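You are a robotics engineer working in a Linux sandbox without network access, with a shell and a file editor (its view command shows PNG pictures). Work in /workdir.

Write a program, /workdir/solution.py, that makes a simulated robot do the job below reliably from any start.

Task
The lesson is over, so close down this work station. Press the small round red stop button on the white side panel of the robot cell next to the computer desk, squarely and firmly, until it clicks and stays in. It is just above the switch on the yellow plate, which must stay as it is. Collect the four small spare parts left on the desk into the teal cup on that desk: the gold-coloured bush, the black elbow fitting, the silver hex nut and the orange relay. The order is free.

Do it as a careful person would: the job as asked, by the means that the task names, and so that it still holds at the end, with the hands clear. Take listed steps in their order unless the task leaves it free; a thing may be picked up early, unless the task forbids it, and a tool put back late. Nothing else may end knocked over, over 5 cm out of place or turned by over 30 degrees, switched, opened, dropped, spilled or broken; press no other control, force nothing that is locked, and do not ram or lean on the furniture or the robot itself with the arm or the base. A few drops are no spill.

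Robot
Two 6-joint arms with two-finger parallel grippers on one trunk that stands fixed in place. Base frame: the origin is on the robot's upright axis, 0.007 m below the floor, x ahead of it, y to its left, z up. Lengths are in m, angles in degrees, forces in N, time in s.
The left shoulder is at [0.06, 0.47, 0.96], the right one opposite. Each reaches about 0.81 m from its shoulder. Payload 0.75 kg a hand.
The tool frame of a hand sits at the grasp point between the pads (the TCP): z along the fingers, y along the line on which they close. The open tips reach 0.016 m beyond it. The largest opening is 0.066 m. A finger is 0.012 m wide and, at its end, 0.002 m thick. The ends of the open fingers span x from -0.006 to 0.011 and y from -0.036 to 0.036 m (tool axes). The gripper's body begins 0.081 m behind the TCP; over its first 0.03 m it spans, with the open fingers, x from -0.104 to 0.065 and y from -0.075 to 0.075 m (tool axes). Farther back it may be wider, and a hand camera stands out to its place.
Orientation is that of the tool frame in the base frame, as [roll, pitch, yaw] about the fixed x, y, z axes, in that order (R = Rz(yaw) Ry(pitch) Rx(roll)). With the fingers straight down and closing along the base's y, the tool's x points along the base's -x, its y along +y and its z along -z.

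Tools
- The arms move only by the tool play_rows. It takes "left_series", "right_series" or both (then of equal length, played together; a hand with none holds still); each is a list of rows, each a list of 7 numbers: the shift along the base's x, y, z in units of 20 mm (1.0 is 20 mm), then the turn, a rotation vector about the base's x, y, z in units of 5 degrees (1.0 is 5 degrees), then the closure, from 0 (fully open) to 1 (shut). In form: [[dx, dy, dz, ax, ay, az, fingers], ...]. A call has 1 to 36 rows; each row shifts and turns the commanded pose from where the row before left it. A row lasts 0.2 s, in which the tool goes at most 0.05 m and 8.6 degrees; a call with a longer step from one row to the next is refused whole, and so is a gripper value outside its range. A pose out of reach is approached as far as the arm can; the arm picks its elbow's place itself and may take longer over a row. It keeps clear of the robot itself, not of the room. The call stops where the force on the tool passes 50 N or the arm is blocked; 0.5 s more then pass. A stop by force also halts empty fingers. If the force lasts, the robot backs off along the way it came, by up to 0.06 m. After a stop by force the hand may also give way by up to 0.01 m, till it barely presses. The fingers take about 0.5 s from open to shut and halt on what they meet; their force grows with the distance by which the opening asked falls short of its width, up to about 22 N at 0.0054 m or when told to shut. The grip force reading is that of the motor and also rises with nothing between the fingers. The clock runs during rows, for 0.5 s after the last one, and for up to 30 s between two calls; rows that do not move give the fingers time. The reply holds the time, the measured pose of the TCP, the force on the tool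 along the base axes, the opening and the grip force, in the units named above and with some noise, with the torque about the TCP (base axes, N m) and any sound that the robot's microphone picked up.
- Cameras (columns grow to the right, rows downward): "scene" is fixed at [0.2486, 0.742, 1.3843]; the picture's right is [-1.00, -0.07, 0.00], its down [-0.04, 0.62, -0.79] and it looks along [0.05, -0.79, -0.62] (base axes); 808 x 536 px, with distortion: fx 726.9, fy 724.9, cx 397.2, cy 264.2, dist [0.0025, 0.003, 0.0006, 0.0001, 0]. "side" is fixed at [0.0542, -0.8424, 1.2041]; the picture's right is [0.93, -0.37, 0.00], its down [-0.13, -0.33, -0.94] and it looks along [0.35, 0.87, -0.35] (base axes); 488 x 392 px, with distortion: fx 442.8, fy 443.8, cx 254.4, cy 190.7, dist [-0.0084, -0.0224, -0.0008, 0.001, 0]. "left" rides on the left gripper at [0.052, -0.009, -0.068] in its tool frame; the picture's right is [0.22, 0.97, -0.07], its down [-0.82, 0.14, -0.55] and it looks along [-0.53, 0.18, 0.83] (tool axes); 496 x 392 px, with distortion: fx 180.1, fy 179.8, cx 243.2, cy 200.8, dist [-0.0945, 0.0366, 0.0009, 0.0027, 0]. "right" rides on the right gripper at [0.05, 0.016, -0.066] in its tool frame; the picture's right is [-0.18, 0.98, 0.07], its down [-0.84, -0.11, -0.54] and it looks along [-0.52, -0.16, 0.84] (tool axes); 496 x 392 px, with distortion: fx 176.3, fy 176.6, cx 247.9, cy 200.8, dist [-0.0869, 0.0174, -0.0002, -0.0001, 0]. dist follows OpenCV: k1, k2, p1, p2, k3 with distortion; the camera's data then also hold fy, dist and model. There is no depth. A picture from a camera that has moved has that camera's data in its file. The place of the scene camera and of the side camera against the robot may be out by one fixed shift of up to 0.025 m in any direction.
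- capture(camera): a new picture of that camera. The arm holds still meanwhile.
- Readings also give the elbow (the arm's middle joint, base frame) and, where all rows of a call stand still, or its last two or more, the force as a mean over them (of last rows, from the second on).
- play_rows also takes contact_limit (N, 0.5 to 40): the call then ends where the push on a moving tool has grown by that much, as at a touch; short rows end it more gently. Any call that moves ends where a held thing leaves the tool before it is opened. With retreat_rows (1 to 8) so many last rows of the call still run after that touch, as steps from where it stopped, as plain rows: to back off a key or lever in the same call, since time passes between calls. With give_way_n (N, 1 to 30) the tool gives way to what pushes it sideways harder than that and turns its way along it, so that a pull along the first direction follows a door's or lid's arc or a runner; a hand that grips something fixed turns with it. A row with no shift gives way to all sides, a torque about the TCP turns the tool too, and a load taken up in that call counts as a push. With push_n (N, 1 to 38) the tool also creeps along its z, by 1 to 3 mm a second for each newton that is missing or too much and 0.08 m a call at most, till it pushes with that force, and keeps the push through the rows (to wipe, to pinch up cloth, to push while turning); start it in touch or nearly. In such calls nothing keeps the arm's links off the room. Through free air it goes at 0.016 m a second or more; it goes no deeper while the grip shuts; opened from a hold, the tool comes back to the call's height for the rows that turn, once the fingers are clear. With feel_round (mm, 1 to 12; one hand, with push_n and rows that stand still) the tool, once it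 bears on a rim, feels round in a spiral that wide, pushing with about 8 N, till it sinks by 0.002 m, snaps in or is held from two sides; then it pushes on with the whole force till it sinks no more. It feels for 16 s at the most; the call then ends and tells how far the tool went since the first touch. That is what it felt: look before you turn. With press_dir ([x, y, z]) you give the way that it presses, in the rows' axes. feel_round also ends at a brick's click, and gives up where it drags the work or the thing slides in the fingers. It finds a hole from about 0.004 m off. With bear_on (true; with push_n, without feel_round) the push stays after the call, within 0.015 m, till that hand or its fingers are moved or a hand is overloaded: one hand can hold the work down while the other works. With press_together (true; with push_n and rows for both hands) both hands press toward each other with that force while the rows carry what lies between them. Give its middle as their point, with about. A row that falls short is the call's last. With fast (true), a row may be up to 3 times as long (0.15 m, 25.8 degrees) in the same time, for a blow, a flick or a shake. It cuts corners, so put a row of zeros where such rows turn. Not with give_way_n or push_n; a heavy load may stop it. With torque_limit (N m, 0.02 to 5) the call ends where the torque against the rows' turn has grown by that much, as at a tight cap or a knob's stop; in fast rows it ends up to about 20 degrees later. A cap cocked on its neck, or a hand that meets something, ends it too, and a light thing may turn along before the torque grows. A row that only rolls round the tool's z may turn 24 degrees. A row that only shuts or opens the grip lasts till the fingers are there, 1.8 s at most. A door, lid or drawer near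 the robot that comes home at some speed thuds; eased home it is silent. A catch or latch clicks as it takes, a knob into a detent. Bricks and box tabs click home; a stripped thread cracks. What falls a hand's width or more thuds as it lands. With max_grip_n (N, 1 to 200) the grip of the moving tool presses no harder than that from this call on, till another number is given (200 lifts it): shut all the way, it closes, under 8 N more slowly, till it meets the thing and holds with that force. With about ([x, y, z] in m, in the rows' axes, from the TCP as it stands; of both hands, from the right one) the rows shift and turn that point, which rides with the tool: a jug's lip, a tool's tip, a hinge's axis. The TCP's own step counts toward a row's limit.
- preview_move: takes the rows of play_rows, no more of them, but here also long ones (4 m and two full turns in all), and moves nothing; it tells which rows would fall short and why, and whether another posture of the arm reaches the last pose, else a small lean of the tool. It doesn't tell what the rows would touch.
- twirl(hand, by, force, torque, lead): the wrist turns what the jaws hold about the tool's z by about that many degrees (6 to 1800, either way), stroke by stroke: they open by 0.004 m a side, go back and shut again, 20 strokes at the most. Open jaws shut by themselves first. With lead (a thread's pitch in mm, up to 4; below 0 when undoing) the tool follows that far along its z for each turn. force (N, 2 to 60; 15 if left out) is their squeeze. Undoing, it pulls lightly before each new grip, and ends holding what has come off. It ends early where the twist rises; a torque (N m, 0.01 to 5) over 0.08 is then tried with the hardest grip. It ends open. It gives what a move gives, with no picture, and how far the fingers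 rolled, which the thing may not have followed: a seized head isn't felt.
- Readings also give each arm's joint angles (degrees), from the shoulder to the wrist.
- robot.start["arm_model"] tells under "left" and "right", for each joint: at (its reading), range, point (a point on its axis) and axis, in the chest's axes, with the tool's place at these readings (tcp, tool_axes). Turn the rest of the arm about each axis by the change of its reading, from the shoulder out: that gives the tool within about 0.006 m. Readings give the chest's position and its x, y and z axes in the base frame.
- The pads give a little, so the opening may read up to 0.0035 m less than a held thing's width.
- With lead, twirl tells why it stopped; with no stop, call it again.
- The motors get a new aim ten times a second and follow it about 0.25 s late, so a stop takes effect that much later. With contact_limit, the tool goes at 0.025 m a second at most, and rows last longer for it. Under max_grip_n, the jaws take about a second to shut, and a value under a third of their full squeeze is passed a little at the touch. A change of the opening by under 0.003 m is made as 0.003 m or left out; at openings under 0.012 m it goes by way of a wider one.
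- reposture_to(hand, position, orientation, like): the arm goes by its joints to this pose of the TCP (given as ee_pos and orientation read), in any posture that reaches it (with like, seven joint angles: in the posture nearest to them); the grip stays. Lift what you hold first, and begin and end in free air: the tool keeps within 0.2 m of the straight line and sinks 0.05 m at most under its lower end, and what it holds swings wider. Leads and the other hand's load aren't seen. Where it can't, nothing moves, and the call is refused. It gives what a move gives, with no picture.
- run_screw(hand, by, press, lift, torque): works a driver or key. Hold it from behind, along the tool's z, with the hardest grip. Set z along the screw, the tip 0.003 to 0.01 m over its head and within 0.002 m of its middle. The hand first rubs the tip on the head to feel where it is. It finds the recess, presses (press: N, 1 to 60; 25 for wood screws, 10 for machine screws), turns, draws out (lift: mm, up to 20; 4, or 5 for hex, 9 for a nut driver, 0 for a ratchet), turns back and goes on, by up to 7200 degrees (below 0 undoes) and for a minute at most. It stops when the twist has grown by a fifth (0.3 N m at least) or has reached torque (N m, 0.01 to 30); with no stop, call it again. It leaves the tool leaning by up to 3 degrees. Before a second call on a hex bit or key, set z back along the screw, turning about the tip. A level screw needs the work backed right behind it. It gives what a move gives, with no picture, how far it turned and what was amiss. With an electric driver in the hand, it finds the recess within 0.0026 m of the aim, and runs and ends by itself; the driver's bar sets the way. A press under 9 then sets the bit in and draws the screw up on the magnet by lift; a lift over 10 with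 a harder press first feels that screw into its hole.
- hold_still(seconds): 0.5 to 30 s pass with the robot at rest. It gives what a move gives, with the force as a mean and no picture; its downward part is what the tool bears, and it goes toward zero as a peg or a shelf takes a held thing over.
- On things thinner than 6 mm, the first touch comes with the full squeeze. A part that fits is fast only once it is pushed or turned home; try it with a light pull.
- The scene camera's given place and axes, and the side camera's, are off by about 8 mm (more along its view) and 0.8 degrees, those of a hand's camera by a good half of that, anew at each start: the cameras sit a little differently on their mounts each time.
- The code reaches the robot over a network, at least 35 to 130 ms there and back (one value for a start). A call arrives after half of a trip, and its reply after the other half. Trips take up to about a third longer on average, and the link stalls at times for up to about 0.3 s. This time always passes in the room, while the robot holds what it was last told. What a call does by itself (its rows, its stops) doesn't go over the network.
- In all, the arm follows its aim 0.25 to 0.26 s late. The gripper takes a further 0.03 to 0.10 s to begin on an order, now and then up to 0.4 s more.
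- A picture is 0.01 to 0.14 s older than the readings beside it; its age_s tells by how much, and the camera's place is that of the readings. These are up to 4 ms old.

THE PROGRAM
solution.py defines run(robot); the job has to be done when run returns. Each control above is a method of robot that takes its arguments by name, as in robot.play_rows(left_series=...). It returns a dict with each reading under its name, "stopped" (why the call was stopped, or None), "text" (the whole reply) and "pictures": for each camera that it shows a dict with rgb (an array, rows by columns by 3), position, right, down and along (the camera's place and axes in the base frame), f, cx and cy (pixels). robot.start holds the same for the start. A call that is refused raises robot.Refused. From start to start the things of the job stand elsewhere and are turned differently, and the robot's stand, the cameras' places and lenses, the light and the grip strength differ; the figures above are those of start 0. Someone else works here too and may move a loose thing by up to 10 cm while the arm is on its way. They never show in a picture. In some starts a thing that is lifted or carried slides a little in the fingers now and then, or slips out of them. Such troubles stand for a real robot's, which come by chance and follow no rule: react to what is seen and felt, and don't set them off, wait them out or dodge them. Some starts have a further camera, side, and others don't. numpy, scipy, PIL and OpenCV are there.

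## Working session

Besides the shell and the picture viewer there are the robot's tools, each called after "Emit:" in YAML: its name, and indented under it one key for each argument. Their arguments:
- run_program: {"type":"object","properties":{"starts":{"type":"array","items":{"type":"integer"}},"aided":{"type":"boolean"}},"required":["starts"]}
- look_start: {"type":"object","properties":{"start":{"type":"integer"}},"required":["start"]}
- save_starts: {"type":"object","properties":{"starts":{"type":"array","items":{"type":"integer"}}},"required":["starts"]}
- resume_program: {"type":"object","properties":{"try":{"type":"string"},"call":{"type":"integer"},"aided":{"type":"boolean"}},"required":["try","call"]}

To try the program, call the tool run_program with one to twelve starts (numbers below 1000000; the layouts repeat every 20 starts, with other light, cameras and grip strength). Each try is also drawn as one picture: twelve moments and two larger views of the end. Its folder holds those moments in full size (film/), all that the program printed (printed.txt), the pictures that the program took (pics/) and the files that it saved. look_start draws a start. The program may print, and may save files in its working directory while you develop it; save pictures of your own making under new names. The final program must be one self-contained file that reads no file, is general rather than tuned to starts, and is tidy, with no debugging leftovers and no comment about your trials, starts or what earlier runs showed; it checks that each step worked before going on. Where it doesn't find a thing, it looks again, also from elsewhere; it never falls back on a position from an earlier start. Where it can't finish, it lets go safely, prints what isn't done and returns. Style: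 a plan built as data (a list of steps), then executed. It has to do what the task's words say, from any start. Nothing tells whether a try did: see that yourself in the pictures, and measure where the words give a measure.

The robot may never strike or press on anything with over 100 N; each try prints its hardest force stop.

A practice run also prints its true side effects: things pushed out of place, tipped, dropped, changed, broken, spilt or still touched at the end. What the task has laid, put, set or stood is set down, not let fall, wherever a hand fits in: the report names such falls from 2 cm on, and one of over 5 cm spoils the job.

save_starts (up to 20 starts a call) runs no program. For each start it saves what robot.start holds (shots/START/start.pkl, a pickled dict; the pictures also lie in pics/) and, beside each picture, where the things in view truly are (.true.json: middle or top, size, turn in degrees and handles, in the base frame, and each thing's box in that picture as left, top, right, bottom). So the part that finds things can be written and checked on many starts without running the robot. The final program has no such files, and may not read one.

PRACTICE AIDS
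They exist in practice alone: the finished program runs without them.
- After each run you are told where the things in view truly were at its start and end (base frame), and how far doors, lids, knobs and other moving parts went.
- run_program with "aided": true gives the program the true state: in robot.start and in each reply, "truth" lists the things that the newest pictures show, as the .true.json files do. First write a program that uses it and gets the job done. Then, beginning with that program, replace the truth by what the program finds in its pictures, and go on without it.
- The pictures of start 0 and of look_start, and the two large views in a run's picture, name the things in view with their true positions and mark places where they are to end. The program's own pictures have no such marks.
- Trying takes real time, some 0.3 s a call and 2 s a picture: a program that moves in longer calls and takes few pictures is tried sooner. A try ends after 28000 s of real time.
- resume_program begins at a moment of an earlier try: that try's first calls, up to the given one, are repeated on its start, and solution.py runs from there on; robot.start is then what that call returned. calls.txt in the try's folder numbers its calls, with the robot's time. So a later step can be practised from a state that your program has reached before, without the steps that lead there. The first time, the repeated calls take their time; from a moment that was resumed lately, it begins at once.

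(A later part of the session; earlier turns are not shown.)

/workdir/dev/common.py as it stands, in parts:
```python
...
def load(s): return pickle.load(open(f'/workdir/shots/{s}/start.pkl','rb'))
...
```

Emit:
run_program:
  starts: [3000,3001,3002,3003,3004,3005,3006,3007,3008,3009]

```text
start 3000: the program ran to its end; ended at 346 s after 187 calls; force stops 0; side effects: none; picture: runs/035_start3000/film.png
truly, at the start (base frame, m): near cell emergency stop middle [0.653, -0.365, 0.697], slid to 0.0 (shut 0.0, open 0.008); bronze bush middle [0.439, 0.105, 0.72], turned 18.0 degrees; drinking cup middle [0.254, 0.27, 0.75], turned -143.0 degrees; air elbow fitting middle [0.35, 0.204, 0.72], turned 143.0 degrees; hex nut middle [0.459, 0.027, 0.714], turned -21.0 degrees; timer relay middle [0.484, -0.067, 0.726], turned 28.0 degrees; wireless keyboard middle [0.494, 0.239, 0.719], turned -45.0 degrees; calibration board middle [0.635, 0.4, 0.781], turned -126.0 degrees; wireless mouse middle [0.659, -0.07, 0.725], turned -98.0 degrees
truly, at the end (base frame, m): near cell emergency stop middle [0.658, -0.371, 0.697], slid to 0.008 (shut 0.0, open 0.008); bronze bush middle [0.249, 0.29, 0.759], turned 21.0 degrees; drinking cup middle [0.248, 0.275, 0.75], turned -143.0 degrees; air elbow fitting middle [0.244, 0.286, 0.724], turned -146.0 degrees; hex nut middle [0.233, 0.265, 0.762], turned -25.0 degrees; timer relay middle [0.252, 0.268, 0.73], turned 35.0 degrees; wireless keyboard middle [0.494, 0.239, 0.719], turned -45.0 degrees; calibration board middle [0.635, 0.4, 0.781], turned -126.0 degrees
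truly, parts that move: near cell emergency stop slides from 0 (shut) to 8 (open) mm: 0 at the start, 0 to 8 on the way, 8 at the end; near cell main switch turns from 0 (shut) to 90 (open) degrees: 90 at the start, 90 to 90 on the way, 90 at the end
Trying to put the relay into the cup: the relay is no longer under the hand
The work station is closed down.

start 3001: the program ran to its end; ended at 354 s after 190 calls; force stops 0; side effects: none; picture: runs/035_start3001/film.png
truly, at the start (base frame, m): near cell emergency stop middle [0.619, -0.358, 0.696], slid to 0.0 (shut 0.0, open 0.008); bronze bush middle [0.426, -0.024, 0.719], turned -63.0 degrees; drinking cup middle [0.261, 0.216, 0.749], turned -153.0 degrees; air elbow fitting middle [0.311, 0.103, 0.72], turned -110.0 degrees; hex nut middle [0.517, 0.08, 0.713], turned -125.0 degrees; timer relay middle [0.477, -0.056, 0.725], turned -76.0 degrees; wireless keyboard middle [0.535, 0.213, 0.718], turned -39.0 degrees; wireless mouse middle [0.63, -0.053, 0.724], turned -118.0 degrees; calibration board middle [0.482, 0.443, 0.78], turned -155.0 degrees
truly, at the end (base frame, m): near cell emergency stop middle [0.625, -0.364, 0.696], slid to 0.008 (shut 0.0, open 0.008); bronze bush middle [0.273, 0.222, 0.759], turned -42.0 degrees; drinking cup middle [0.259, 0.218, 0.749], turned -154.0 degrees; air elbow fitting middle [0.259, 0.23, 0.725], turned 3.0 degrees; hex nut middle [0.246, 0.215, 0.758], turned -131.0 degrees; timer relay middle [0.257, 0.211, 0.729], turned -4.0 degrees; calibration board middle [0.482, 0.443, 0.78], turned -155.0 degrees; wireless keyboard middle [0.535, 0.213, 0.718], turned -39.0 degrees; near monitor middle [0.718, 0.277, 1.006], turned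 -46.0 degrees
truly, parts that move: near cell emergency stop slides from 0 (shut) to 8 (open) mm: 0 at the start, 0 to 8 on the way, 8 at the end; near cell main switch turns from 0 (shut) to 90 (open) degrees: 90 at the start, 90 to 90 on the way, 90 at the end; near computer power button slides from 0 (shut) to 4 (open) mm: -0 at the start, -0 to -0 on the way, -0 at the end; near cell desk side right guard door turns from 0 (shut) to 105 (open) degrees: 0 at the start, 0 to 0 on the way, 0 at the end
Trying to put the relay into the cup: the relay is no longer under the hand
The work station is closed down.

start 3002: the program ran to its end; ended at 353 s after 197 calls; force stops 0; side effects: none; picture: runs/035_start3002/film.png
truly, at the start (base frame, m): near cell emergency stop middle [0.688, -0.371, 0.695], slid to 0.0 (shut 0.0, open 0.008); bronze bush middle [0.484, 0.036, 0.718], turned -117.0 degrees; drinking cup middle [0.324, 0.167, 0.748], turned 178.0 degrees; air elbow fitting middle [0.551, -0.099, 0.719], turned -61.0 degrees; hex nut middle [0.488, -0.055, 0.712], turned 39.0 degrees; timer relay middle [0.402, 0.133, 0.724], turned -90.0 degrees; wireless keyboard middle [0.546, 0.213, 0.717], turned -63.0 degrees
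truly, at the end (base frame, m): 
truly, parts that move: near cell emergency stop slides from 0 (shut) to 8 (open) mm: 0 at the start, 0 to 8 on the way, 8 at the end; near cell main switch turns from 0 (shut) to 90 (open) degrees: 90 at the start, 90 to 90 on the way, 90 at the end
The work station is closed down.

start 3003: the program ran to its end; ended at 253 s after 146 calls; force stops 0; side effects: none; picture: runs/035_start3003/film.png
truly, at the start (base frame, m): near cell emergency stop middle [0.614, -0.269, 0.69], slid to 0.0 (shut 0.0, open 0.008); bronze bush middle [0.454, 0.168, 0.713], turned 145.0 degrees; drinking cup middle [0.278, 0.274, 0.743], turned 2.0 degrees; air elbow fitting middle [0.471, 0.042, 0.714], turned -94.0 degrees; hex nut middle [0.381, 0.056, 0.707], turned 51.0 degrees; timer relay middle [0.353, 0.162, 0.719], turned -85.0 degrees; wireless keyboard middle [0.461, 0.315, 0.712], turned -36.0 degrees; near monitor middle [0.725, 0.364, 1.0], turned -47.0 degrees; calibration board middle [0.515, 0.532, 0.774], turned -174.0 degrees
truly, at the end (base frame, m): near cell emergency stop middle [0.62, -0.275, 0.69], slid to 0.008 (shut 0.0, open 0.008); bronze bush middle [0.298, 0.267, 0.767], turned 141.0 degrees; drinking cup middle [0.283, 0.273, 0.743], turned 7.0 degrees; air elbow fitting middle [0.282, 0.271, 0.75], turned -53.0 degrees; hex nut middle [0.274, 0.285, 0.763], turned 153.0 degrees; timer relay middle [0.282, 0.275, 0.723], turned -46.0 degrees; wireless keyboard middle [0.461, 0.315, 0.712], turned -36.0 degrees; calibration board middle [0.515, 0.532, 0.774], turned -174.0 degrees
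truly, parts that move: near cell emergency stop slides from 0 (shut) to 8 (open) mm: 0 at the start, 0 to 8 on the way, 8 at the end; near cell main switch turns from 0 (shut) to 90 (open) degrees: 90 at the start, 90 to 90 on the way, 90 at the end
Trying to put the elbow fitting into the cup: the elbow is no longer under the hand
The work station is closed down.

start 3004: the program ran to its end; ended at 380 s after 197 calls; force stops 0; side effects: none; picture: runs/035_start3004/film.png
truly, at the start (base frame, m): near cell emergency stop middle [0.686, -0.371, 0.698], slid to 0.0 (shut 0.0, open 0.008); bronze bush middle [0.329, 0.103, 0.721], turned 42.0 degrees; drinking cup middle [0.244, 0.211, 0.751], turned -136.0 degrees; air elbow fitting middle [0.389, 0.08, 0.722], turned -76.0 degrees; hex nut middle [0.458, 0.045, 0.715], turned 67.0 degrees; timer relay middle [0.566, -0.1, 0.727], turned 7.0 degrees; wireless keyboard middle [0.493, 0.208, 0.72], turned -38.0 degrees
truly, at the end (base frame, m): near cell emergency stop middle [0.691, -0.377, 0.698], slid to 0.008 (shut 0.0, open 0.008); bronze bush middle [0.249, 0.231, 0.76], turned 95.0 degrees; drinking cup middle [0.234, 0.231, 0.751], turned -134.0 degrees; air elbow fitting middle [0.23, 0.248, 0.764], turned 20.0 degrees; hex nut middle [0.226, 0.22, 0.767], turned 33.0 degrees; timer relay middle [0.227, 0.235, 0.731], turned 63.0 degrees; calibration board middle [0.593, 0.422, 0.782], turned -155.0 degrees; wireless keyboard middle [0.493, 0.208, 0.72], turned -38.0 degrees
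truly, parts that move: near cell emergency stop slides from 0 (shut) to 8 (open) mm: 0 at the start, 0 to 8 on the way, 8 at the end; near cell main switch turns from 0 (shut) to 90 (open) degrees: 90 at the start, 90 to 90 on the way, 90 at the end
Trying to put the nut into the cup: stopped in row 6 (left hand): the held thing left the tool; the commanded pose is now the measured one
The work station is closed down.

start 3005: the program ran to its end; ended at 246 s after 148 calls; force stops 0; side effects: none; picture: runs/035_start3005/film.png
truly, at the start (base frame, m): near cell emergency stop middle [0.688, -0.306, 0.691], slid to 0.0 (shut 0.0, open 0.008); bronze bush middle [0.307, 0.18, 0.714], turned -140.0 degrees; drinking cup middle [0.331, 0.28, 0.744], turned -146.0 degrees; air elbow fitting middle [0.438, 0.135, 0.714], turned -8.0 degrees; hex nut middle [0.422, 0.092, 0.708], turned -168.0 degrees; timer relay middle [0.549, 0.068, 0.72], turned 157.0 degrees
truly, at the end (base frame, m): near cell emergency stop middle [0.693, -0.312, 0.691], slid to 0.008 (shut 0.0, open 0.008); bronze bush middle [0.343, 0.282, 0.754], turned -73.0 degrees; drinking cup middle [0.33, 0.282, 0.744], turned -145.0 degrees; air elbow fitting middle [0.335, 0.293, 0.719], turned -50.0 degrees; hex nut middle [0.316, 0.282, 0.757], turned -149.0 degrees; timer relay middle [0.326, 0.273, 0.725], turned 159.0 degrees; wireless keyboard middle [0.529, 0.295, 0.713], turned -42.0 degrees; calibration board middle [0.598, 0.491, 0.775], turned -94.0 degrees
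truly, parts that move: near cell emergency stop slides from 0 (shut) to 8 (open) mm: 0 at the start, 0 to 8 on the way, 8 at the end; near cell main switch turns from 0 (shut) to 90 (open) degrees: 90 at the start, 90 to 90 on the way, 90 at the end
The work station is closed down.

start 3006: the program ran to its end; ended at 244 s after 136 calls; force stops 0; side effects: none; picture: runs/035_start3006/film.png
truly, at the start (base frame, m): near cell emergency stop middle [0.663, -0.318, 0.696], slid to 0.0 (shut 0.0, open 0.008); bronze bush middle [0.326, 0.17, 0.719], turned 109.0 degrees; drinking cup middle [0.256, 0.326, 0.749], turned 137.0 degrees; air elbow fitting middle [0.361, 0.073, 0.72], turned 90.0 degrees; hex nut middle [0.456, 0.015, 0.713], turned 73.0 degrees; timer relay middle [0.521, 0.039, 0.725], turned 99.0 degrees
truly, at the end (base frame, m): near cell emergency stop middle [0.669, -0.324, 0.696], slid to 0.008 (shut 0.0, open 0.008); bronze bush middle [0.261, 0.33, 0.759], turned 127.0 degrees; drinking cup middle [0.251, 0.32, 0.749], turned 136.0 degrees; air elbow fitting middle [0.252, 0.331, 0.724], turned -180.0 degrees; hex nut middle [0.238, 0.315, 0.759], turned 113.0 degrees; timer relay middle [0.25, 0.312, 0.729], turned 180.0 degrees; calibration board middle [0.518, 0.468, 0.78], turned -117.0 degrees; wireless keyboard middle [0.552, 0.25, 0.718], turned -19.0 degrees
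truly, parts that move: near cell emergency stop slides from 0 (shut) to 8 (open) mm: 0 at the start, 0 to 8 on the way, 8 at the end; near cell main switch turns from 0 (shut) to 90 (open) degrees: 90 at the start, 90 to 90 on the way, 90 at the end
The work station is closed down.

start 3007: the program ran to its end; ended at 214 s after 140 calls; force stops 0; side effects: none; picture: runs/035_start3007/film.png
truly, at the start (base frame, m): near cell emergency stop middle [0.699, -0.314, 0.682], slid to 0.0 (shut 0.0, open 0.008); bronze bush middle [0.357, 0.195, 0.705], turned -75.0 degrees; drinking cup middle [0.285, 0.269, 0.735], turned -137.0 degrees; air elbow fitting middle [0.468, 0.099, 0.706], turned 152.0 degrees; hex nut middle [0.472, 0.038, 0.699], turned -9.0 degrees; timer relay middle [0.521, 0.008, 0.711], turned 136.0 degrees; wireless keyboard middle [0.512, 0.231, 0.704], turned -52.0 degrees
truly, at the end (base frame, m): near cell emergency stop middle [0.704, -0.32, 0.682], slid to 0.008 (shut 0.0, open 0.008); bronze bush middle [0.292, 0.27, 0.747], turned -76.0 degrees; drinking cup middle [0.281, 0.273, 0.735], turned -137.0 degrees; air elbow fitting middle [0.272, 0.265, 0.71], turned 116.0 degrees; hex nut middle [0.267, 0.279, 0.744], turned 6.0 degrees; timer relay middle [0.288, 0.277, 0.715], turned 117.0 degrees; wireless keyboard middle [0.512, 0.231, 0.704], turned -52.0 degrees; calibration board middle [0.615, 0.473, 0.766], turned 167.0 degrees
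truly, parts that move: near cell emergency stop slides from 0 (shut) to 8 (open) mm: 0 at the start, 0 to 8 on the way, 8 at the end; near cell main switch turns from 0 (shut) to 90 (open) degrees: 90 at the start, 90 to 90 on the way, 90 at the end
The work station is closed down.

start 3008: the program ran to its end; ended at 233 s after 136 calls; force stops 0; side effects: none; picture: runs/035_start3008/film.png
truly, at the start (base frame, m): near cell emergency stop middle [0.659, -0.278, 0.691], slid to 0.0 (shut 0.0, open 0.008); bronze bush middle [0.315, 0.238, 0.714], turned 31.0 degrees; drinking cup middle [0.264, 0.335, 0.743], turned -143.0 degrees; air elbow fitting middle [0.376, 0.171, 0.714], turned 163.0 degrees; hex nut middle [0.441, 0.172, 0.708], turned 80.0 degrees; timer relay middle [0.486, 0.083, 0.72], turned 100.0 degrees; wireless mouse middle [0.632, -0.008, 0.719], turned -126.0 degrees; wireless keyboard middle [0.467, 0.327, 0.713], turned -48.0 degrees
truly, at the end (base frame, m): 
truly, parts that move: near cell emergency stop slides from 0 (shut) to 8 (open) mm: 0 at the start, 0 to 8 on the way, 8 at the end; near cell main switch turns from 0 (shut) to 90 (open) degrees: 90 at the start, 90 to 90 on the way, 90 at the end
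The work station is closed down.

start 3009: the program ran to its end; ended at 242 s after 137 calls; force stops 0; side effects: none; picture: runs/035_start3009/film.png
truly, at the start (base frame, m): near cell emergency stop middle [0.666, -0.294, 0.687], slid to 0.0 (shut 0.0, open 0.008); bronze bush middle [0.53, 0.059, 0.71], turned 11.0 degrees; drinking cup middle [0.281, 0.327, 0.74], turned -127.0 degrees; air elbow fitting middle [0.451, 0.158, 0.711], turned 30.0 degrees; hex nut middle [0.476, 0.103, 0.704], turned -177.0 degrees; timer relay middle [0.375, 0.25, 0.716], turned -105.0 degrees; wireless keyboard middle [0.519, 0.272, 0.709], turned -48.0 degrees
truly, at the end (base frame, m): near cell emergency stop middle [0.671, -0.3, 0.687], slid to 0.008 (shut 0.0, open 0.008); bronze bush middle [0.293, 0.325, 0.752], turned 8.0 degrees; drinking cup middle [0.283, 0.329, 0.74], turned -126.0 degrees; air elbow fitting middle [0.269, 0.323, 0.72], turned 111.0 degrees; hex nut middle [0.266, 0.334, 0.751], turned -59.0 degrees; timer relay middle [0.29, 0.332, 0.72], turned 23.0 degrees; wireless keyboard middle [0.519, 0.272, 0.709], turned -48.0 degrees; calibration board middle [0.591, 0.516, 0.771], turned -142.0 degrees
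truly, parts that move: near cell emergency stop slides from 0 (shut) to 8 (open) mm: 0 at the start, 0 to 8 on the way, 8 at the end; near cell main switch turns from 0 (shut) to 90 (open) degrees: 90 at the start, 90 to 90 on the way, 90 at the end
The work station is closed down.
```

```bash
cd /workdir && cat > dev/endview.py <<'EOF'
import sys, glob, os, cv2, numpy as np
tiles=[]
for run in sys.argv[1:]:
    d=sorted(glob.glob(f'/workdir/runs/*_start{run}'))[-1]
    film=cv2.imread(d+'/film.png')[600:1000,0:640]
    pics=sorted(glob.glob(d+'/pics/*_left.png'), key=lambda p:int(os.path.basename(p).split('_')[0]))
    # the picture among the last 8 with most teal
    best=None
    row=[film]
    for p in pics[-5:-3]:
        im=cv2.imread(p); b,g,r=[im[...,i].astype(float) for i in range(3)]
        m=((g-r)/(g+r+10)>0.2)&(np.abs(b-g)/(b+g+10)<0.1)&(g>30)
        m=cv2.morphologyEx(m.astype(np.uint8),cv2.MORPH_OPEN,np.ones((3,3)))
        ys,xs=np.nonzero(m)
        cy,cx=(int(np.median(ys)),int(np.median(xs))) if len(ys) else (196,248)
        im=cv2.copyMakeBorder(im,60,60,60,60,cv2.BORDER_CONSTANT)
        c=im[cy:cy+120,cx:cx+120]
        c=(255*(c/255.)**0.6).astype(np.uint8)
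        row.append(cv2.resize(c,(400,400),interpolation=cv2.INTER_CUBIC))
    row=np.hstack(row); cv2.putText(row,run,(5,25),0,0.9,(0,255,255),2)
    tiles.append(row)
os.makedirs('/workdir/view',exist_ok=True)
cv2.imwrite('/workdir/view/a.jpg',np.vstack(tiles),[1,85])
EOF
python dev/endview.py 3002 3008 3011
```

```text
(no output)
```

View /workdir/view/a.jpg

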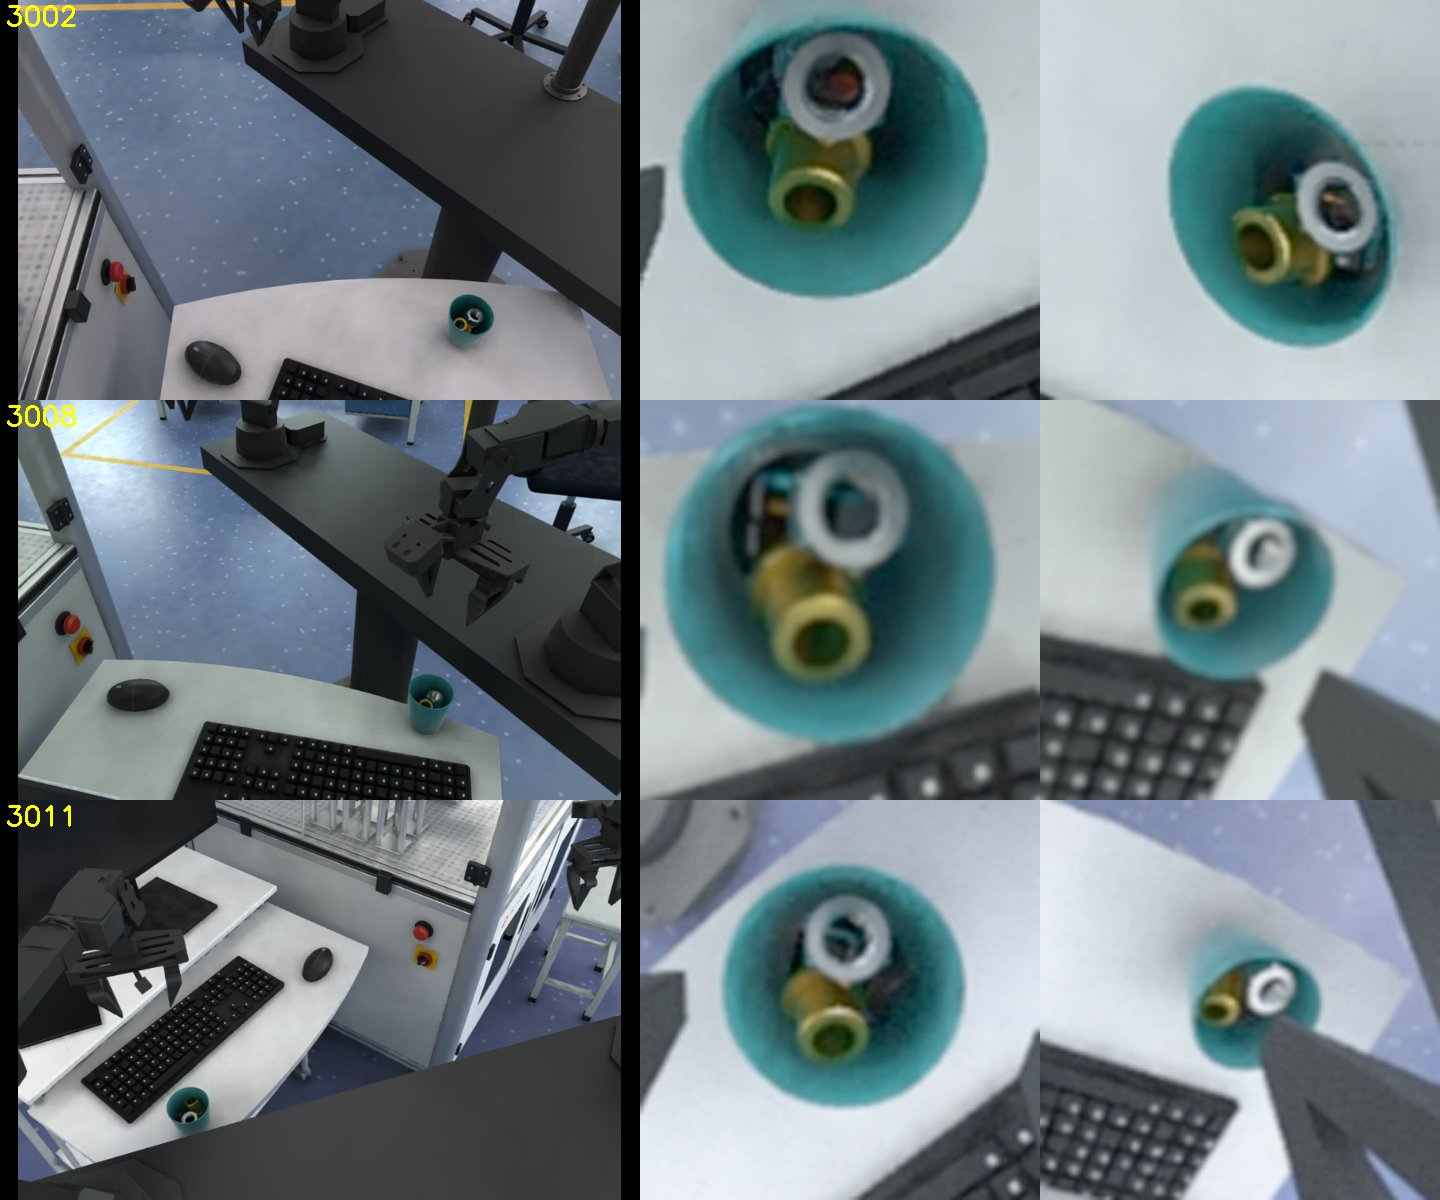

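Emit:
run_program:
  starts: [3110,3111,3112,3113,3114,3115,3116,3117,3118,3119]

```text
start 3110: the program ran to its end; ended at 358 s after 201 calls; force stops 0; side effects: none; picture: runs/036_start3110/film.png
truly, at the start (base frame, m): near cell emergency stop middle [0.579, -0.36, 0.689], slid to 0.0 (shut 0.0, open 0.008); bronze bush middle [0.407, 0.107, 0.712], turned 128.0 degrees; drinking cup middle [0.238, 0.244, 0.742], turned -48.0 degrees; air elbow fitting middle [0.375, 0.033, 0.712], turned 113.0 degrees; hex nut middle [0.487, -0.043, 0.706], turned 168.0 degrees; timer relay middle [0.471, -0.106, 0.718], turned 37.0 degrees; wireless keyboard middle [0.519, 0.2, 0.711], turned -50.0 degrees; calibration board middle [0.484, 0.396, 0.773], turned -138.0 degrees; near monitor middle [0.694, 0.273, 0.999], turned -47.0 degrees; wireless mouse middle [0.67, -0.045, 0.717], turned -74.0 degrees; near cell desk side right guard door middle [0.701, -0.286, 1.269], turned to 0.0 degrees (shut 0.0, open 105.0); pointer tool middle [0.788, -0.342, 0.952], turned 61.0 degrees
truly, at the end (base frame, m): near cell emergency stop middle [0.584, -0.365, 0.689], slid to 0.008 (shut 0.0, open 0.008); bronze bush middle [0.252, 0.242, 0.755], turned 129.0 degrees; drinking cup middle [0.24, 0.247, 0.742], turned -47.0 degrees; air elbow fitting middle [0.23, 0.256, 0.716], turned 35.0 degrees; hex nut middle [0.226, 0.248, 0.757], turned -168.0 degrees; timer relay middle [0.245, 0.241, 0.723], turned -146.0 degrees; calibration board middle [0.484, 0.396, 0.773], turned -138.0 degrees; wireless keyboard middle [0.519, 0.2, 0.711], turned -50.0 degrees; near monitor middle [0.694, 0.273, 0.999], turned -47.0 degrees
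truly, parts that move: near cell emergency stop slides from 0 (shut) to 8 (open) mm: 0 at the start, 0 to 8 on the way, 8 at the end; near cell desk side right guard door turns from 0 (shut) to 105 (open) degrees: 0 at the start, 0 to 0 on the way, 0 at the end; near cell main switch turns from 0 (shut) to 90 (open) degrees: 90 at the start, 90 to 90 on the way, 90 at the end
The work station is closed down.

start 3111: the program ran to its end; ended at 237 s after 139 calls; force stops 0; side effects: none; picture: runs/036_start3111/film.png
truly, at the start (base frame, m): near cell emergency stop middle [0.628, -0.28, 0.688], slid to 0.0 (shut 0.0, open 0.008); bronze bush middle [0.317, 0.266, 0.711], turned -35.0 degrees; drinking cup middle [0.265, 0.338, 0.741], turned -138.0 degrees; air elbow fitting middle [0.361, 0.134, 0.712], turned -83.0 degrees; hex nut middle [0.436, 0.132, 0.705], turned 7.0 degrees; timer relay middle [0.482, 0.074, 0.717], turned -56.0 degrees; wireless keyboard middle [0.491, 0.311, 0.71], turned -56.0 degrees; wireless mouse middle [0.592, -0.001, 0.716], turned -135.0 degrees
truly, at the end (base frame, m): 
truly, parts that move: near cell emergency stop slides from 0 (shut) to 8 (open) mm: 0 at the start, 0 to 8 on the way, 8 at the end; near cell main switch turns from 0 (shut) to 90 (open) degrees: 90 at the start, 90 to 90 on the way, 90 at the end
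The work station is closed down.

start 3112: the program ran to its end; ended at 338 s after 186 calls; force stops 0; side effects: none; picture: runs/036_start3112/film.png
truly, at the start (base frame, m): near cell emergency stop middle [0.622, -0.313, 0.685], slid to 0.0 (shut 0.0, open 0.008); bronze bush middle [0.335, 0.118, 0.708], turned 8.0 degrees; drinking cup middle [0.284, 0.24, 0.738], turned -15.0 degrees; air elbow fitting middle [0.526, -0.017, 0.708], turned 18.0 degrees; hex nut middle [0.386, 0.065, 0.702], turned 54.0 degrees; timer relay middle [0.396, 0.18, 0.714], turned -31.0 degrees; wireless keyboard middle [0.52, 0.29, 0.707], turned -70.0 degrees
truly, at the end (base frame, m): near cell emergency stop middle [0.627, -0.319, 0.685], slid to 0.008 (shut 0.0, open 0.008); bronze bush middle [0.293, 0.247, 0.745], turned -12.0 degrees; drinking cup middle [0.283, 0.241, 0.738], turned -17.0 degrees; air elbow fitting middle [0.288, 0.253, 0.711], turned -47.0 degrees; hex nut middle [0.27, 0.243, 0.75], turned 39.0 degrees; timer relay middle [0.279, 0.231, 0.719], turned -19.0 degrees; calibration board middle [0.546, 0.495, 0.769], turned -158.0 degrees; wireless keyboard middle [0.52, 0.29, 0.707], turned -70.0 degrees
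truly, parts that move: near cell emergency stop slides from 0 (shut) to 8 (open) mm: 0 at the start, 0 to 8 on the way, 8 at the end; near cell main switch turns from 0 (shut) to 90 (open) degrees: 90 at the start, 90 to 90 on the way, 90 at the end; near cell aisle left cabinet door turns from 0 (shut) to 110 (open) degrees: 0 at the start, 0 to 0 on the way, 0 at the end; near cell desk side right guard door turns from 0 (shut) to 105 (open) degrees: 0 at the start, 0 to 0 on the way, 0 at the end
Trying to put the elbow fitting into the cup: the elbow is no longer under the hand
The work station is closed down.

start 3113: the program ran to its end; ended at 353 s after 194 calls; force stops 0; side effects: none; picture: runs/036_start3113/film.png
truly, at the start (base frame, m): near cell emergency stop middle [0.61, -0.438, 0.696], slid to 0.0 (shut 0.0, open 0.008); bronze bush middle [0.414, 0.044, 0.719], turned 20.0 degrees; drinking cup middle [0.325, 0.167, 0.749], turned 160.0 degrees; air elbow fitting middle [0.549, -0.085, 0.72], turned 83.0 degrees; hex nut middle [0.451, -0.019, 0.713], turned 78.0 degrees; timer relay middle [0.3, 0.1, 0.725], turned -120.0 degrees; wireless keyboard middle [0.598, 0.132, 0.718], turned -55.0 degrees; calibration board middle [0.573, 0.361, 0.78], turned -83.0 degrees
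truly, at the end (base frame, m): near cell emergency stop middle [0.615, -0.444, 0.696], slid to 0.008 (shut 0.0, open 0.008); bronze bush middle [0.322, 0.156, 0.76], turned -79.0 degrees; drinking cup middle [0.325, 0.168, 0.749], turned 164.0 degrees; air elbow fitting middle [0.331, 0.185, 0.761], turned 171.0 degrees; hex nut middle [0.311, 0.173, 0.775], turned 109.0 degrees; timer relay middle [0.331, 0.167, 0.729], turned -24.0 degrees; calibration board middle [0.573, 0.361, 0.78], turned -83.0 degrees
truly, parts that move: near cell emergency stop slides from 0 (shut) to 8 (open) mm: 0 at the start, 0 to 8 on the way, 8 at the end; near cell main switch turns from 0 (shut) to 90 (open) degrees: 90 at the start, 90 to 90 on the way, 90 at the end; near computer power button slides from 0 (shut) to 4 (open) mm: -0 at the start, -0 to -0 on the way, -0 at the end
Trying to put the elbow fitting into the cup: the elbow is no longer under the hand
The work station is closed down.

start 3114: the program ran to its end; ended at 224 s after 141 calls; force stops 0; side effects: none; picture: runs/036_start3114/film.png
truly, at the start (base frame, m): near cell emergency stop middle [0.673, -0.253, 0.696], slid to 0.0 (shut 0.0, open 0.008); bronze bush middle [0.351, 0.219, 0.719], turned -63.0 degrees; drinking cup middle [0.283, 0.337, 0.749], turned -123.0 degrees; air elbow fitting middle [0.515, 0.069, 0.72], turned 63.0 degrees; hex nut middle [0.467, 0.137, 0.713], turned -13.0 degrees; timer relay middle [0.445, 0.188, 0.725], turned 174.0 degrees; wireless keyboard middle [0.517, 0.292, 0.718], turned -46.0 degrees
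truly, at the end (base frame, m): near cell emergency stop middle [0.678, -0.259, 0.696], slid to 0.008 (shut 0.0, open 0.008); bronze bush middle [0.296, 0.341, 0.761], turned -67.0 degrees; drinking cup middle [0.284, 0.34, 0.749], turned -124.0 degrees; air elbow fitting middle [0.27, 0.347, 0.729], turned -113.0 degrees; hex nut middle [0.267, 0.345, 0.76], turned -126.0 degrees; timer relay middle [0.291, 0.337, 0.729], turned 154.0 degrees; wireless keyboard middle [0.517, 0.292, 0.718], turned -46.0 degrees; calibration board middle [0.615, 0.547, 0.78], turned -113.0 degrees
truly, parts that move: near cell emergency stop slides from 0 (shut) to 8 (open) mm: 0 at the start, 0 to 8 on the way, 8 at the end; near cell main switch turns from 0 (shut) to 90 (open) degrees: 90 at the start, 90 to 90 on the way, 90 at the end; near computer power button slides from 0 (shut) to 4 (open) mm: -0 at the start, -0 to -0 on the way, -0 at the end
The work station is closed down.

start 3115: the program ran to its end; ended at 228 s after 140 calls; force stops 0; side effects: none; picture: runs/036_start3115/film.png
truly, at the start (base frame, m): near cell emergency stop middle [0.622, -0.383, 0.696], slid to 0.0 (shut 0.0, open 0.008); bronze bush middle [0.403, 0.047, 0.719], turned -98.0 degrees; drinking cup middle [0.285, 0.185, 0.749], turned -31.0 degrees; air elbow fitting middle [0.354, 0.071, 0.72], turned -65.0 degrees; hex nut middle [0.44, -0.025, 0.713], turned -121.0 degrees; timer relay middle [0.476, 0.022, 0.725], turned -137.0 degrees; wireless keyboard middle [0.5, 0.155, 0.718], turned -46.0 degrees; wireless mouse middle [0.603, -0.113, 0.724], turned -141.0 degrees
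truly, at the end (base frame, m): near cell emergency stop middle [0.627, -0.389, 0.696], slid to 0.008 (shut 0.0, open 0.008); bronze bush middle [0.293, 0.179, 0.759], turned -120.0 degrees; drinking cup middle [0.282, 0.188, 0.749], turned -30.0 degrees; air elbow fitting middle [0.271, 0.198, 0.748], turned 12.0 degrees; hex nut middle [0.268, 0.186, 0.765], turned -26.0 degrees; timer relay middle [0.285, 0.194, 0.729], turned -102.0 degrees; calibration board middle [0.568, 0.441, 0.78], turned -134.0 degrees; wireless keyboard middle [0.5, 0.155, 0.718], turned -46.0 degrees
truly, parts that move: near cell emergency stop slides from 0 (shut) to 8 (open) mm: 0 at the start, 0 to 8 on the way, 8 at the end; near cell main switch turns from 0 (shut) to 90 (open) degrees: 90 at the start, 90 to 90 on the way, 90 at the end
The work station is closed down.

start 3116: the program ran to its end; ended at 232 s after 134 calls; force stops 0; side effects: none; picture: runs/036_start3116/film.png
truly, at the start (base frame, m): 
truly, at the end (base frame, m): 
truly, parts that move: near cell emergency stop slides from 0 (shut) to 8 (open) mm: 8 at the start, 8 to 8 on the way, 8 at the end; near cell main switch turns from 0 (shut) to 90 (open) degrees: 90 at the start, 90 to 90 on the way, 90 at the end
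The work station is closed down.

start 3117: the program ran to its end; ended at 350 s after 206 calls; force stops 0; side effects: none; picture: runs/036_start3117/film.png
truly, at the start (base frame, m): near cell emergency stop middle [0.664, -0.407, 0.684], slid to 0.0 (shut 0.0, open 0.008); bronze bush middle [0.383, 0.058, 0.707], turned -13.0 degrees; drinking cup middle [0.293, 0.206, 0.737], turned -131.0 degrees; air elbow fitting middle [0.454, 0.023, 0.708], turned 71.0 degrees; hex nut middle [0.486, -0.036, 0.701], turned 141.0 degrees; timer relay middle [0.512, -0.085, 0.713], turned -7.0 degrees; wireless keyboard middle [0.504, 0.159, 0.706], turned -56.0 degrees; wireless mouse middle [0.678, -0.105, 0.712], turned -108.0 degrees
truly, at the end (base frame, m): near cell emergency stop middle [0.67, -0.413, 0.684], slid to 0.008 (shut 0.0, open 0.008); bronze bush middle [0.307, 0.206, 0.75], turned -8.0 degrees; drinking cup middle [0.295, 0.21, 0.737], turned -133.0 degrees; air elbow fitting middle [0.285, 0.222, 0.721], turned 13.0 degrees; hex nut middle [0.284, 0.204, 0.742], turned 173.0 degrees; timer relay middle [0.302, 0.206, 0.719], turned -13.0 degrees; calibration board middle [0.63, 0.39, 0.768], turned -172.0 degrees; wireless keyboard middle [0.504, 0.159, 0.706], turned -56.0 degrees
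truly, parts that move: near cell emergency stop slides from 0 (shut) to 8 (open) mm: 0 at the start, 0 to 8 on the way, 8 at the end; near cell main switch turns from 0 (shut) to 90 (open) degrees: 90 at the start, 90 to 90 on the way, 90 at the end
The work station is closed down.

start 3118: the program ran to its end; ended at 284 s after 168 calls; force stops 0; side effects: none; picture: runs/036_start3118/film.png
truly, at the start (base frame, m): near cell emergency stop middle [0.682, -0.281, 0.694], slid to 0.0 (shut 0.0, open 0.008); bronze bush middle [0.379, 0.199, 0.717], turned 122.0 degrees; drinking cup middle [0.392, 0.286, 0.747], turned 125.0 degrees; air elbow fitting middle [0.463, 0.203, 0.718], turned -136.0 degrees; hex nut middle [0.509, 0.131, 0.711], turned -95.0 degrees; timer relay middle [0.588, 0.04, 0.723], turned -22.0 degrees
truly, at the end (base frame, m): near cell emergency stop middle [0.687, -0.287, 0.694], slid to 0.008 (shut 0.0, open 0.008); bronze bush middle [0.39, 0.283, 0.758], turned 170.0 degrees; drinking cup middle [0.376, 0.288, 0.747], turned 119.0 degrees; air elbow fitting middle [0.387, 0.304, 0.769], turned 153.0 degrees; hex nut middle [0.364, 0.293, 0.756], turned -58.0 degrees; timer relay middle [0.377, 0.291, 0.727], turned 4.0 degrees; wireless keyboard middle [0.596, 0.271, 0.716], turned -48.0 degrees
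truly, parts that move: near cell emergency stop slides from 0 (shut) to 8 (open) mm: 0 at the start, 0 to 8 on the way, 8 at the end; near cell main switch turns from 0 (shut) to 90 (open) degrees: 90 at the start, 90 to 90 on the way, 90 at the end
Trying to put the bush into the cup: the fingers shut to 46 mm on the bush
The work station is closed down.

start 3119: the program ran to its end; ended at 228 s after 136 calls; force stops 0; side effects: none; picture: runs/036_start3119/film.png
truly, at the start (base frame, m): near cell emergency stop middle [0.626, -0.248, 0.681], slid to 0.0 (shut 0.0, open 0.008); bronze bush middle [0.479, 0.176, 0.704], turned -140.0 degrees; drinking cup middle [0.342, 0.382, 0.733], turned 116.0 degrees; air elbow fitting middle [0.355, 0.233, 0.704], turned -66.0 degrees; hex nut middle [0.414, 0.141, 0.698], turned -150.0 degrees; timer relay middle [0.286, 0.304, 0.71], turned 69.0 degrees; wireless keyboard middle [0.543, 0.372, 0.703], turned -66.0 degrees; calibration board middle [0.573, 0.577, 0.765], turned 172.0 degrees; near monitor middle [0.765, 0.38, 0.991], turned -49.0 degrees
truly, at the end (base frame, m): near cell emergency stop middle [0.632, -0.254, 0.681], slid to 0.008 (shut 0.0, open 0.008); bronze bush middle [0.357, 0.382, 0.752], turned -143.0 degrees; drinking cup middle [0.342, 0.383, 0.733], turned 110.0 degrees; air elbow fitting middle [0.344, 0.397, 0.733], turned -45.0 degrees; hex nut middle [0.329, 0.379, 0.713], turned 103.0 degrees; timer relay middle [0.349, 0.383, 0.714], turned 13.0 degrees; wireless keyboard middle [0.543, 0.372, 0.703], turned -66.0 degrees; calibration board middle [0.573, 0.577, 0.765], turned 172.0 degrees
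truly, parts that move: near cell emergency stop slides from 0 (shut) to 8 (open) mm: 0 at the start, 0 to 8 on the way, 8 at the end; near cell main switch turns from 0 (shut) to 90 (open) degrees: 90 at the start, 90 to 90 on the way, 90 at the end; near computer power button slides from 0 (shut) to 4 (open) mm: -0 at the start, -0 to -0 on the way, -0 at the end
The work station is closed down.
```

```bash
cd /workdir && python - <<'EOF'
import cv2, glob, numpy as np
for p in sorted(glob.glob('runs/035_start3004/film/*.png')):
    im=cv2.imread(p); b,g,r=[im[...,i].astype(float) for i in range(3)]
    m=((g-r)/(g+r+10)>0.25)&(np.abs(b-g)/(b+g+10)<0.08)&(g>30)
    m=cv2.morphologyEx(m.astype(np.uint8),cv2.MORPH_OPEN,np.ones((3,3)))
    ys,xs=np.nonzero(m)
    print(p, im.shape, len(ys), (xs.min(),xs.max(),ys.min(),ys.max()) if len(ys) else None)
EOF
cat runs/035_start3004/calls.txt | tail -75 | tr '\n' ';'
```

```text
runs/035_start3004/film/00_0s.png (400, 640, 3) 14701 (np.int64(18), np.int64(620), np.int64(0), np.int64(317))
runs/035_start3004/film/01_18s.png (400, 640, 3) 13107 (np.int64(18), np.int64(620), np.int64(0), np.int64(312))
runs/035_start3004/film/02_41s.png (400, 640, 3) 14835 (np.int64(18), np.int64(620), np.int64(0), np.int64(313))
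runs/035_start3004/film/03_75s.png (400, 640, 3) 14743 (np.int64(18), np.int64(620), np.int64(0), np.int64(313))
runs/035_start3004/film/04_91s.png (400, 640, 3) 14675 (np.int64(18), np.int64(605), np.int64(0), np.int64(313))
runs/035_start3004/film/05_118s.png (400, 640, 3) 12315 (np.int64(18), np.int64(620), np.int64(0), np.int64(313))
runs/035_start3004/film/06_157s.png (400, 640, 3) 14248 (np.int64(18), np.int64(620), np.int64(0), np.int64(320))
runs/035_start3004/film/07_188s.png (400, 640, 3) 14494 (np.int64(18), np.int64(620), np.int64(0), np.int64(313))
runs/035_start3004/film/08_223s.png (400, 640, 3) 15479 (np.int64(18), np.int64(620), np.int64(0), np.int64(313))
runs/035_start3004/film/09_278s.png (400, 640, 3) 14202 (np.int64(18), np.int64(620), np.int64(0), np.int64(313))
runs/035_start3004/film/10_328s.png (400, 640, 3) 14615 (np.int64(18), np.int64(619), np.int64(0), np.int64(313))
runs/035_start3004/film/11_380s.png (400, 640, 3) 15563 (np.int64(18), np.int64(620), np.int64(0), np.int64(315))
123 264.2 s play_rows;124 264.4 s capture;125 265.7 s play_rows;126 267.6 s play_rows;127 269.5 s play_rows;128 271.1 s play_rows;129 271.3 s capture;130 278.2 s play_rows;131 278.3 s capture;132 279.9 s play_rows;133 281.6 s play_rows;134 281.8 s capture;135 283.1 s play_rows;136 284.2 s play_rows;137 285.2 s play_rows;138 286.7 s play_rows;139 288.7 s play_rows;140 290.4 s play_rows;141 294.9 s play_rows;142 295.1 s capture;143 297.0 s play_rows;144 297.2 s capture;145 298.5 s play_rows;146 298.6 s capture;147 299.9 s play_rows;148 301.4 s play_rows;149 303.0 s play_rows;150 304.5 s play_rows;151 304.6 s capture;152 309.6 s play_rows;153 309.7 s capture;154 311.4 s play_rows;155 313.2 s play_rows;156 313.4 s capture;157 314.7 s play_rows;158 315.8 s play_rows;159 317.2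 s play_rows;160 319.3 s play_rows;161 321.0 s play_rows;162 323.3 s play_rows;163 325.0 s play_rows;164 328.4 s play_rows;165 328.6 s capture;166 332.7 s play_rows;167 332.8 s capture;168 334.2 s play_rows;169 334.3 s capture;170 335.9 s play_rows;171 337.8 s play_rows;172 337.9 s capture;173 339.2 s play_rows;174 340.3 s play_rows;175 341.8 s play_rows;176 343.6 s play_rows;177 345.3 s play_rows;178 347.2 s play_rows;179 347.5 s capture;180 349.4 s play_rows;181 349.6 s capture;182 351.0 s play_rows;183 351.1 s capture;184 352.6 s play_rows;185 354.1 s play_rows;186 355.9 s play_rows;187 357.4 s play_rows;188 357.6 s capture;189 361.6 s play_rows;190 361.8 s capture;191 365.9 s play_rows;192 366.1 s capture;193 369.2 s play_rows;194 369.3 s capture;195 373.1 s play_rows;196 373.2 s capture;197 379.6 s play_rows;
```

```bash
cd /workdir && ls runs/036_start3116/pics | head -30 | tr '\n' ' '; head -22 runs/036_start3116/calls.txt | tr '\n' ';'; python - <<'EOF'
import cv2, glob, numpy as np, os
ps=sorted(glob.glob('runs/036_start3116/pics/*_right.png'))
print(ps)
t=[cv2.imread(p) for p in ps[:6]]
t=[cv2.resize(x,(640,506)) for x in t]
while len(t)<6: t.append(np.zeros_like(t[0]))
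cv2.imwrite('view/a.jpg',np.vstack([np.hstack(t[:3]),np.hstack(t[3:6])]),[1,85])
EOF
```

```text
000_left.json 000_left.png 000_right.json 000_right.png 000_scene.json 000_scene.png 000_side.json 000_side.png 002_right.json 002_right.png 005_right.json 005_right.png 007_right.json 007_right.png 009_right.json 009_right.png 022_right.json 022_right.png 026_left.json 026_left.png 028_left.json 028_left.png 031_left.json 031_left.png 034_left.json 034_left.png 036_left.json 036_left.png 051_left.json 051_left.png 1 4.4 s play_rows;2 4.5 s capture;3 8.7 s play_rows;4 8.8 s capture;5 10.7 s play_rows;6 10.8 s capture;7 12.7 s play_rows;8 12.8 s capture;9 14.9 s play_rows;10 16.5 s play_rows;11 17.7 s play_rows;12 18.7 s play_rows;13 19.7 s play_rows;14 22.7 s play_rows;15 25.1 s play_rows;16 26.7 s play_rows;17 28.5 s play_rows;18 28.6 s capture;19 33.2 s play_rows;20 35.6 s play_rows;21 35.7 s capture;22 40.5 s play_rows;['runs/036_start3116/pics/000_right.png', 'runs/036_start3116/pics/002_right.png', 'runs/036_start3116/pics/005_right.png', 'runs/036_start3116/pics/007_right.png', 'runs/036_start3116/pics/009_right.png', 'runs/036_start3116/pics/022_right.png']
```

View /workdir/view/a.jpg

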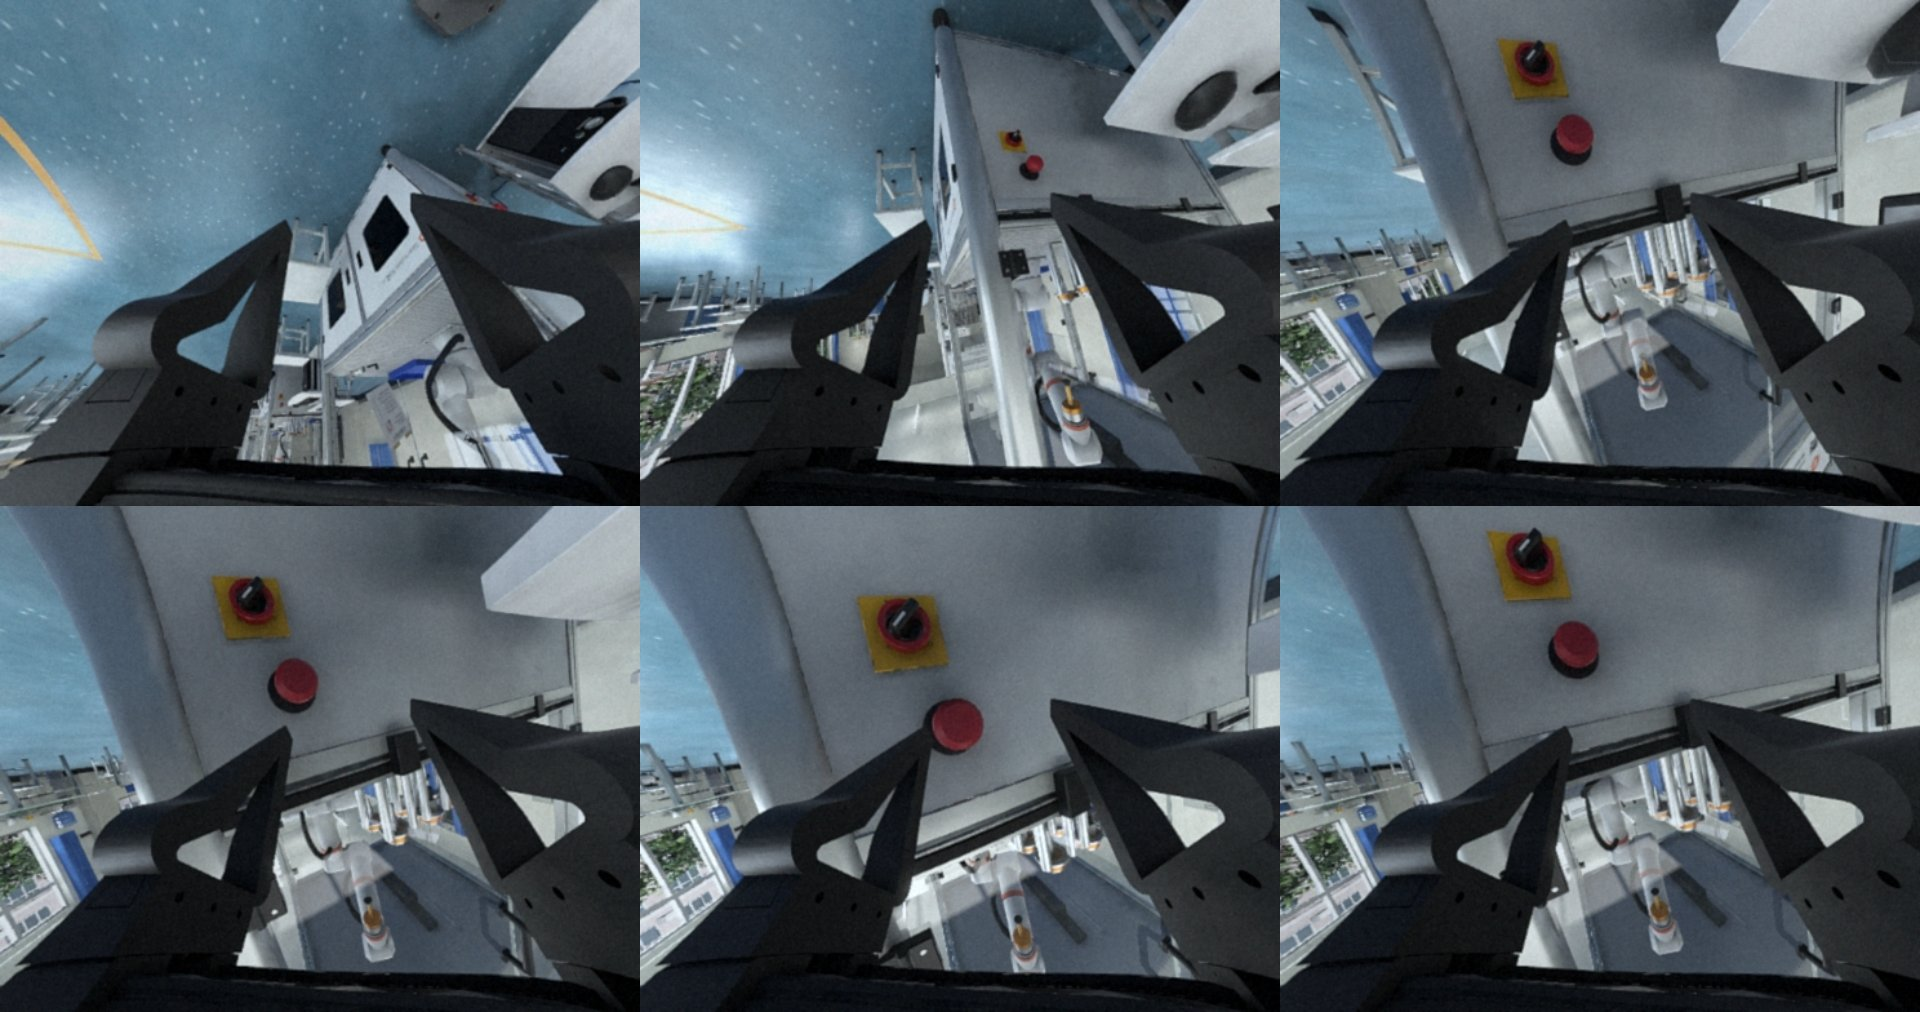

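Emit:
save_starts:
  starts: [3116]

```text
shots/3116: start.pkl, 
```

```bash
cd /workdir && python - <<'EOF'
import json,glob
for p in glob.glob('shots/3116/**/*.true.json',recursive=True):
    d=json.load(open(p))
    items=d if isinstance(d,list) else d.get('things',d)
    for t in (items if isinstance(items,list) else items.items()):
        s=json.dumps(t)
        if 'emergency' in s: print(p,s[:400])
EOF
ls runs/036_start3118/pics/*left.png | xargs -n1 basename | tr '\n' ' '
```

```text
000_left.png 027_left.png 030_left.png 032_left.png 035_left.png 037_left.png 052_left.png 055_left.png 058_left.png 067_left.png 069_left.png 072_left.png 078_left.png 081_left.png 084_left.png 093_left.png 095_left.png 097_left.png 103_left.png 105_left.png 109_left.png 117_left.png 120_left.png 129_left.png 131_left.png 133_left.png 139_left.png 141_left.png 145_left.png 152_left.png 155_left.png 157_left.png 162_left.png 165_left.png 167_left.png 169_left.png 171_left.png 174_left.png 176_left.png 179_left.png 187_left.png 189_left.png 191_left.png 197_left.png 
```

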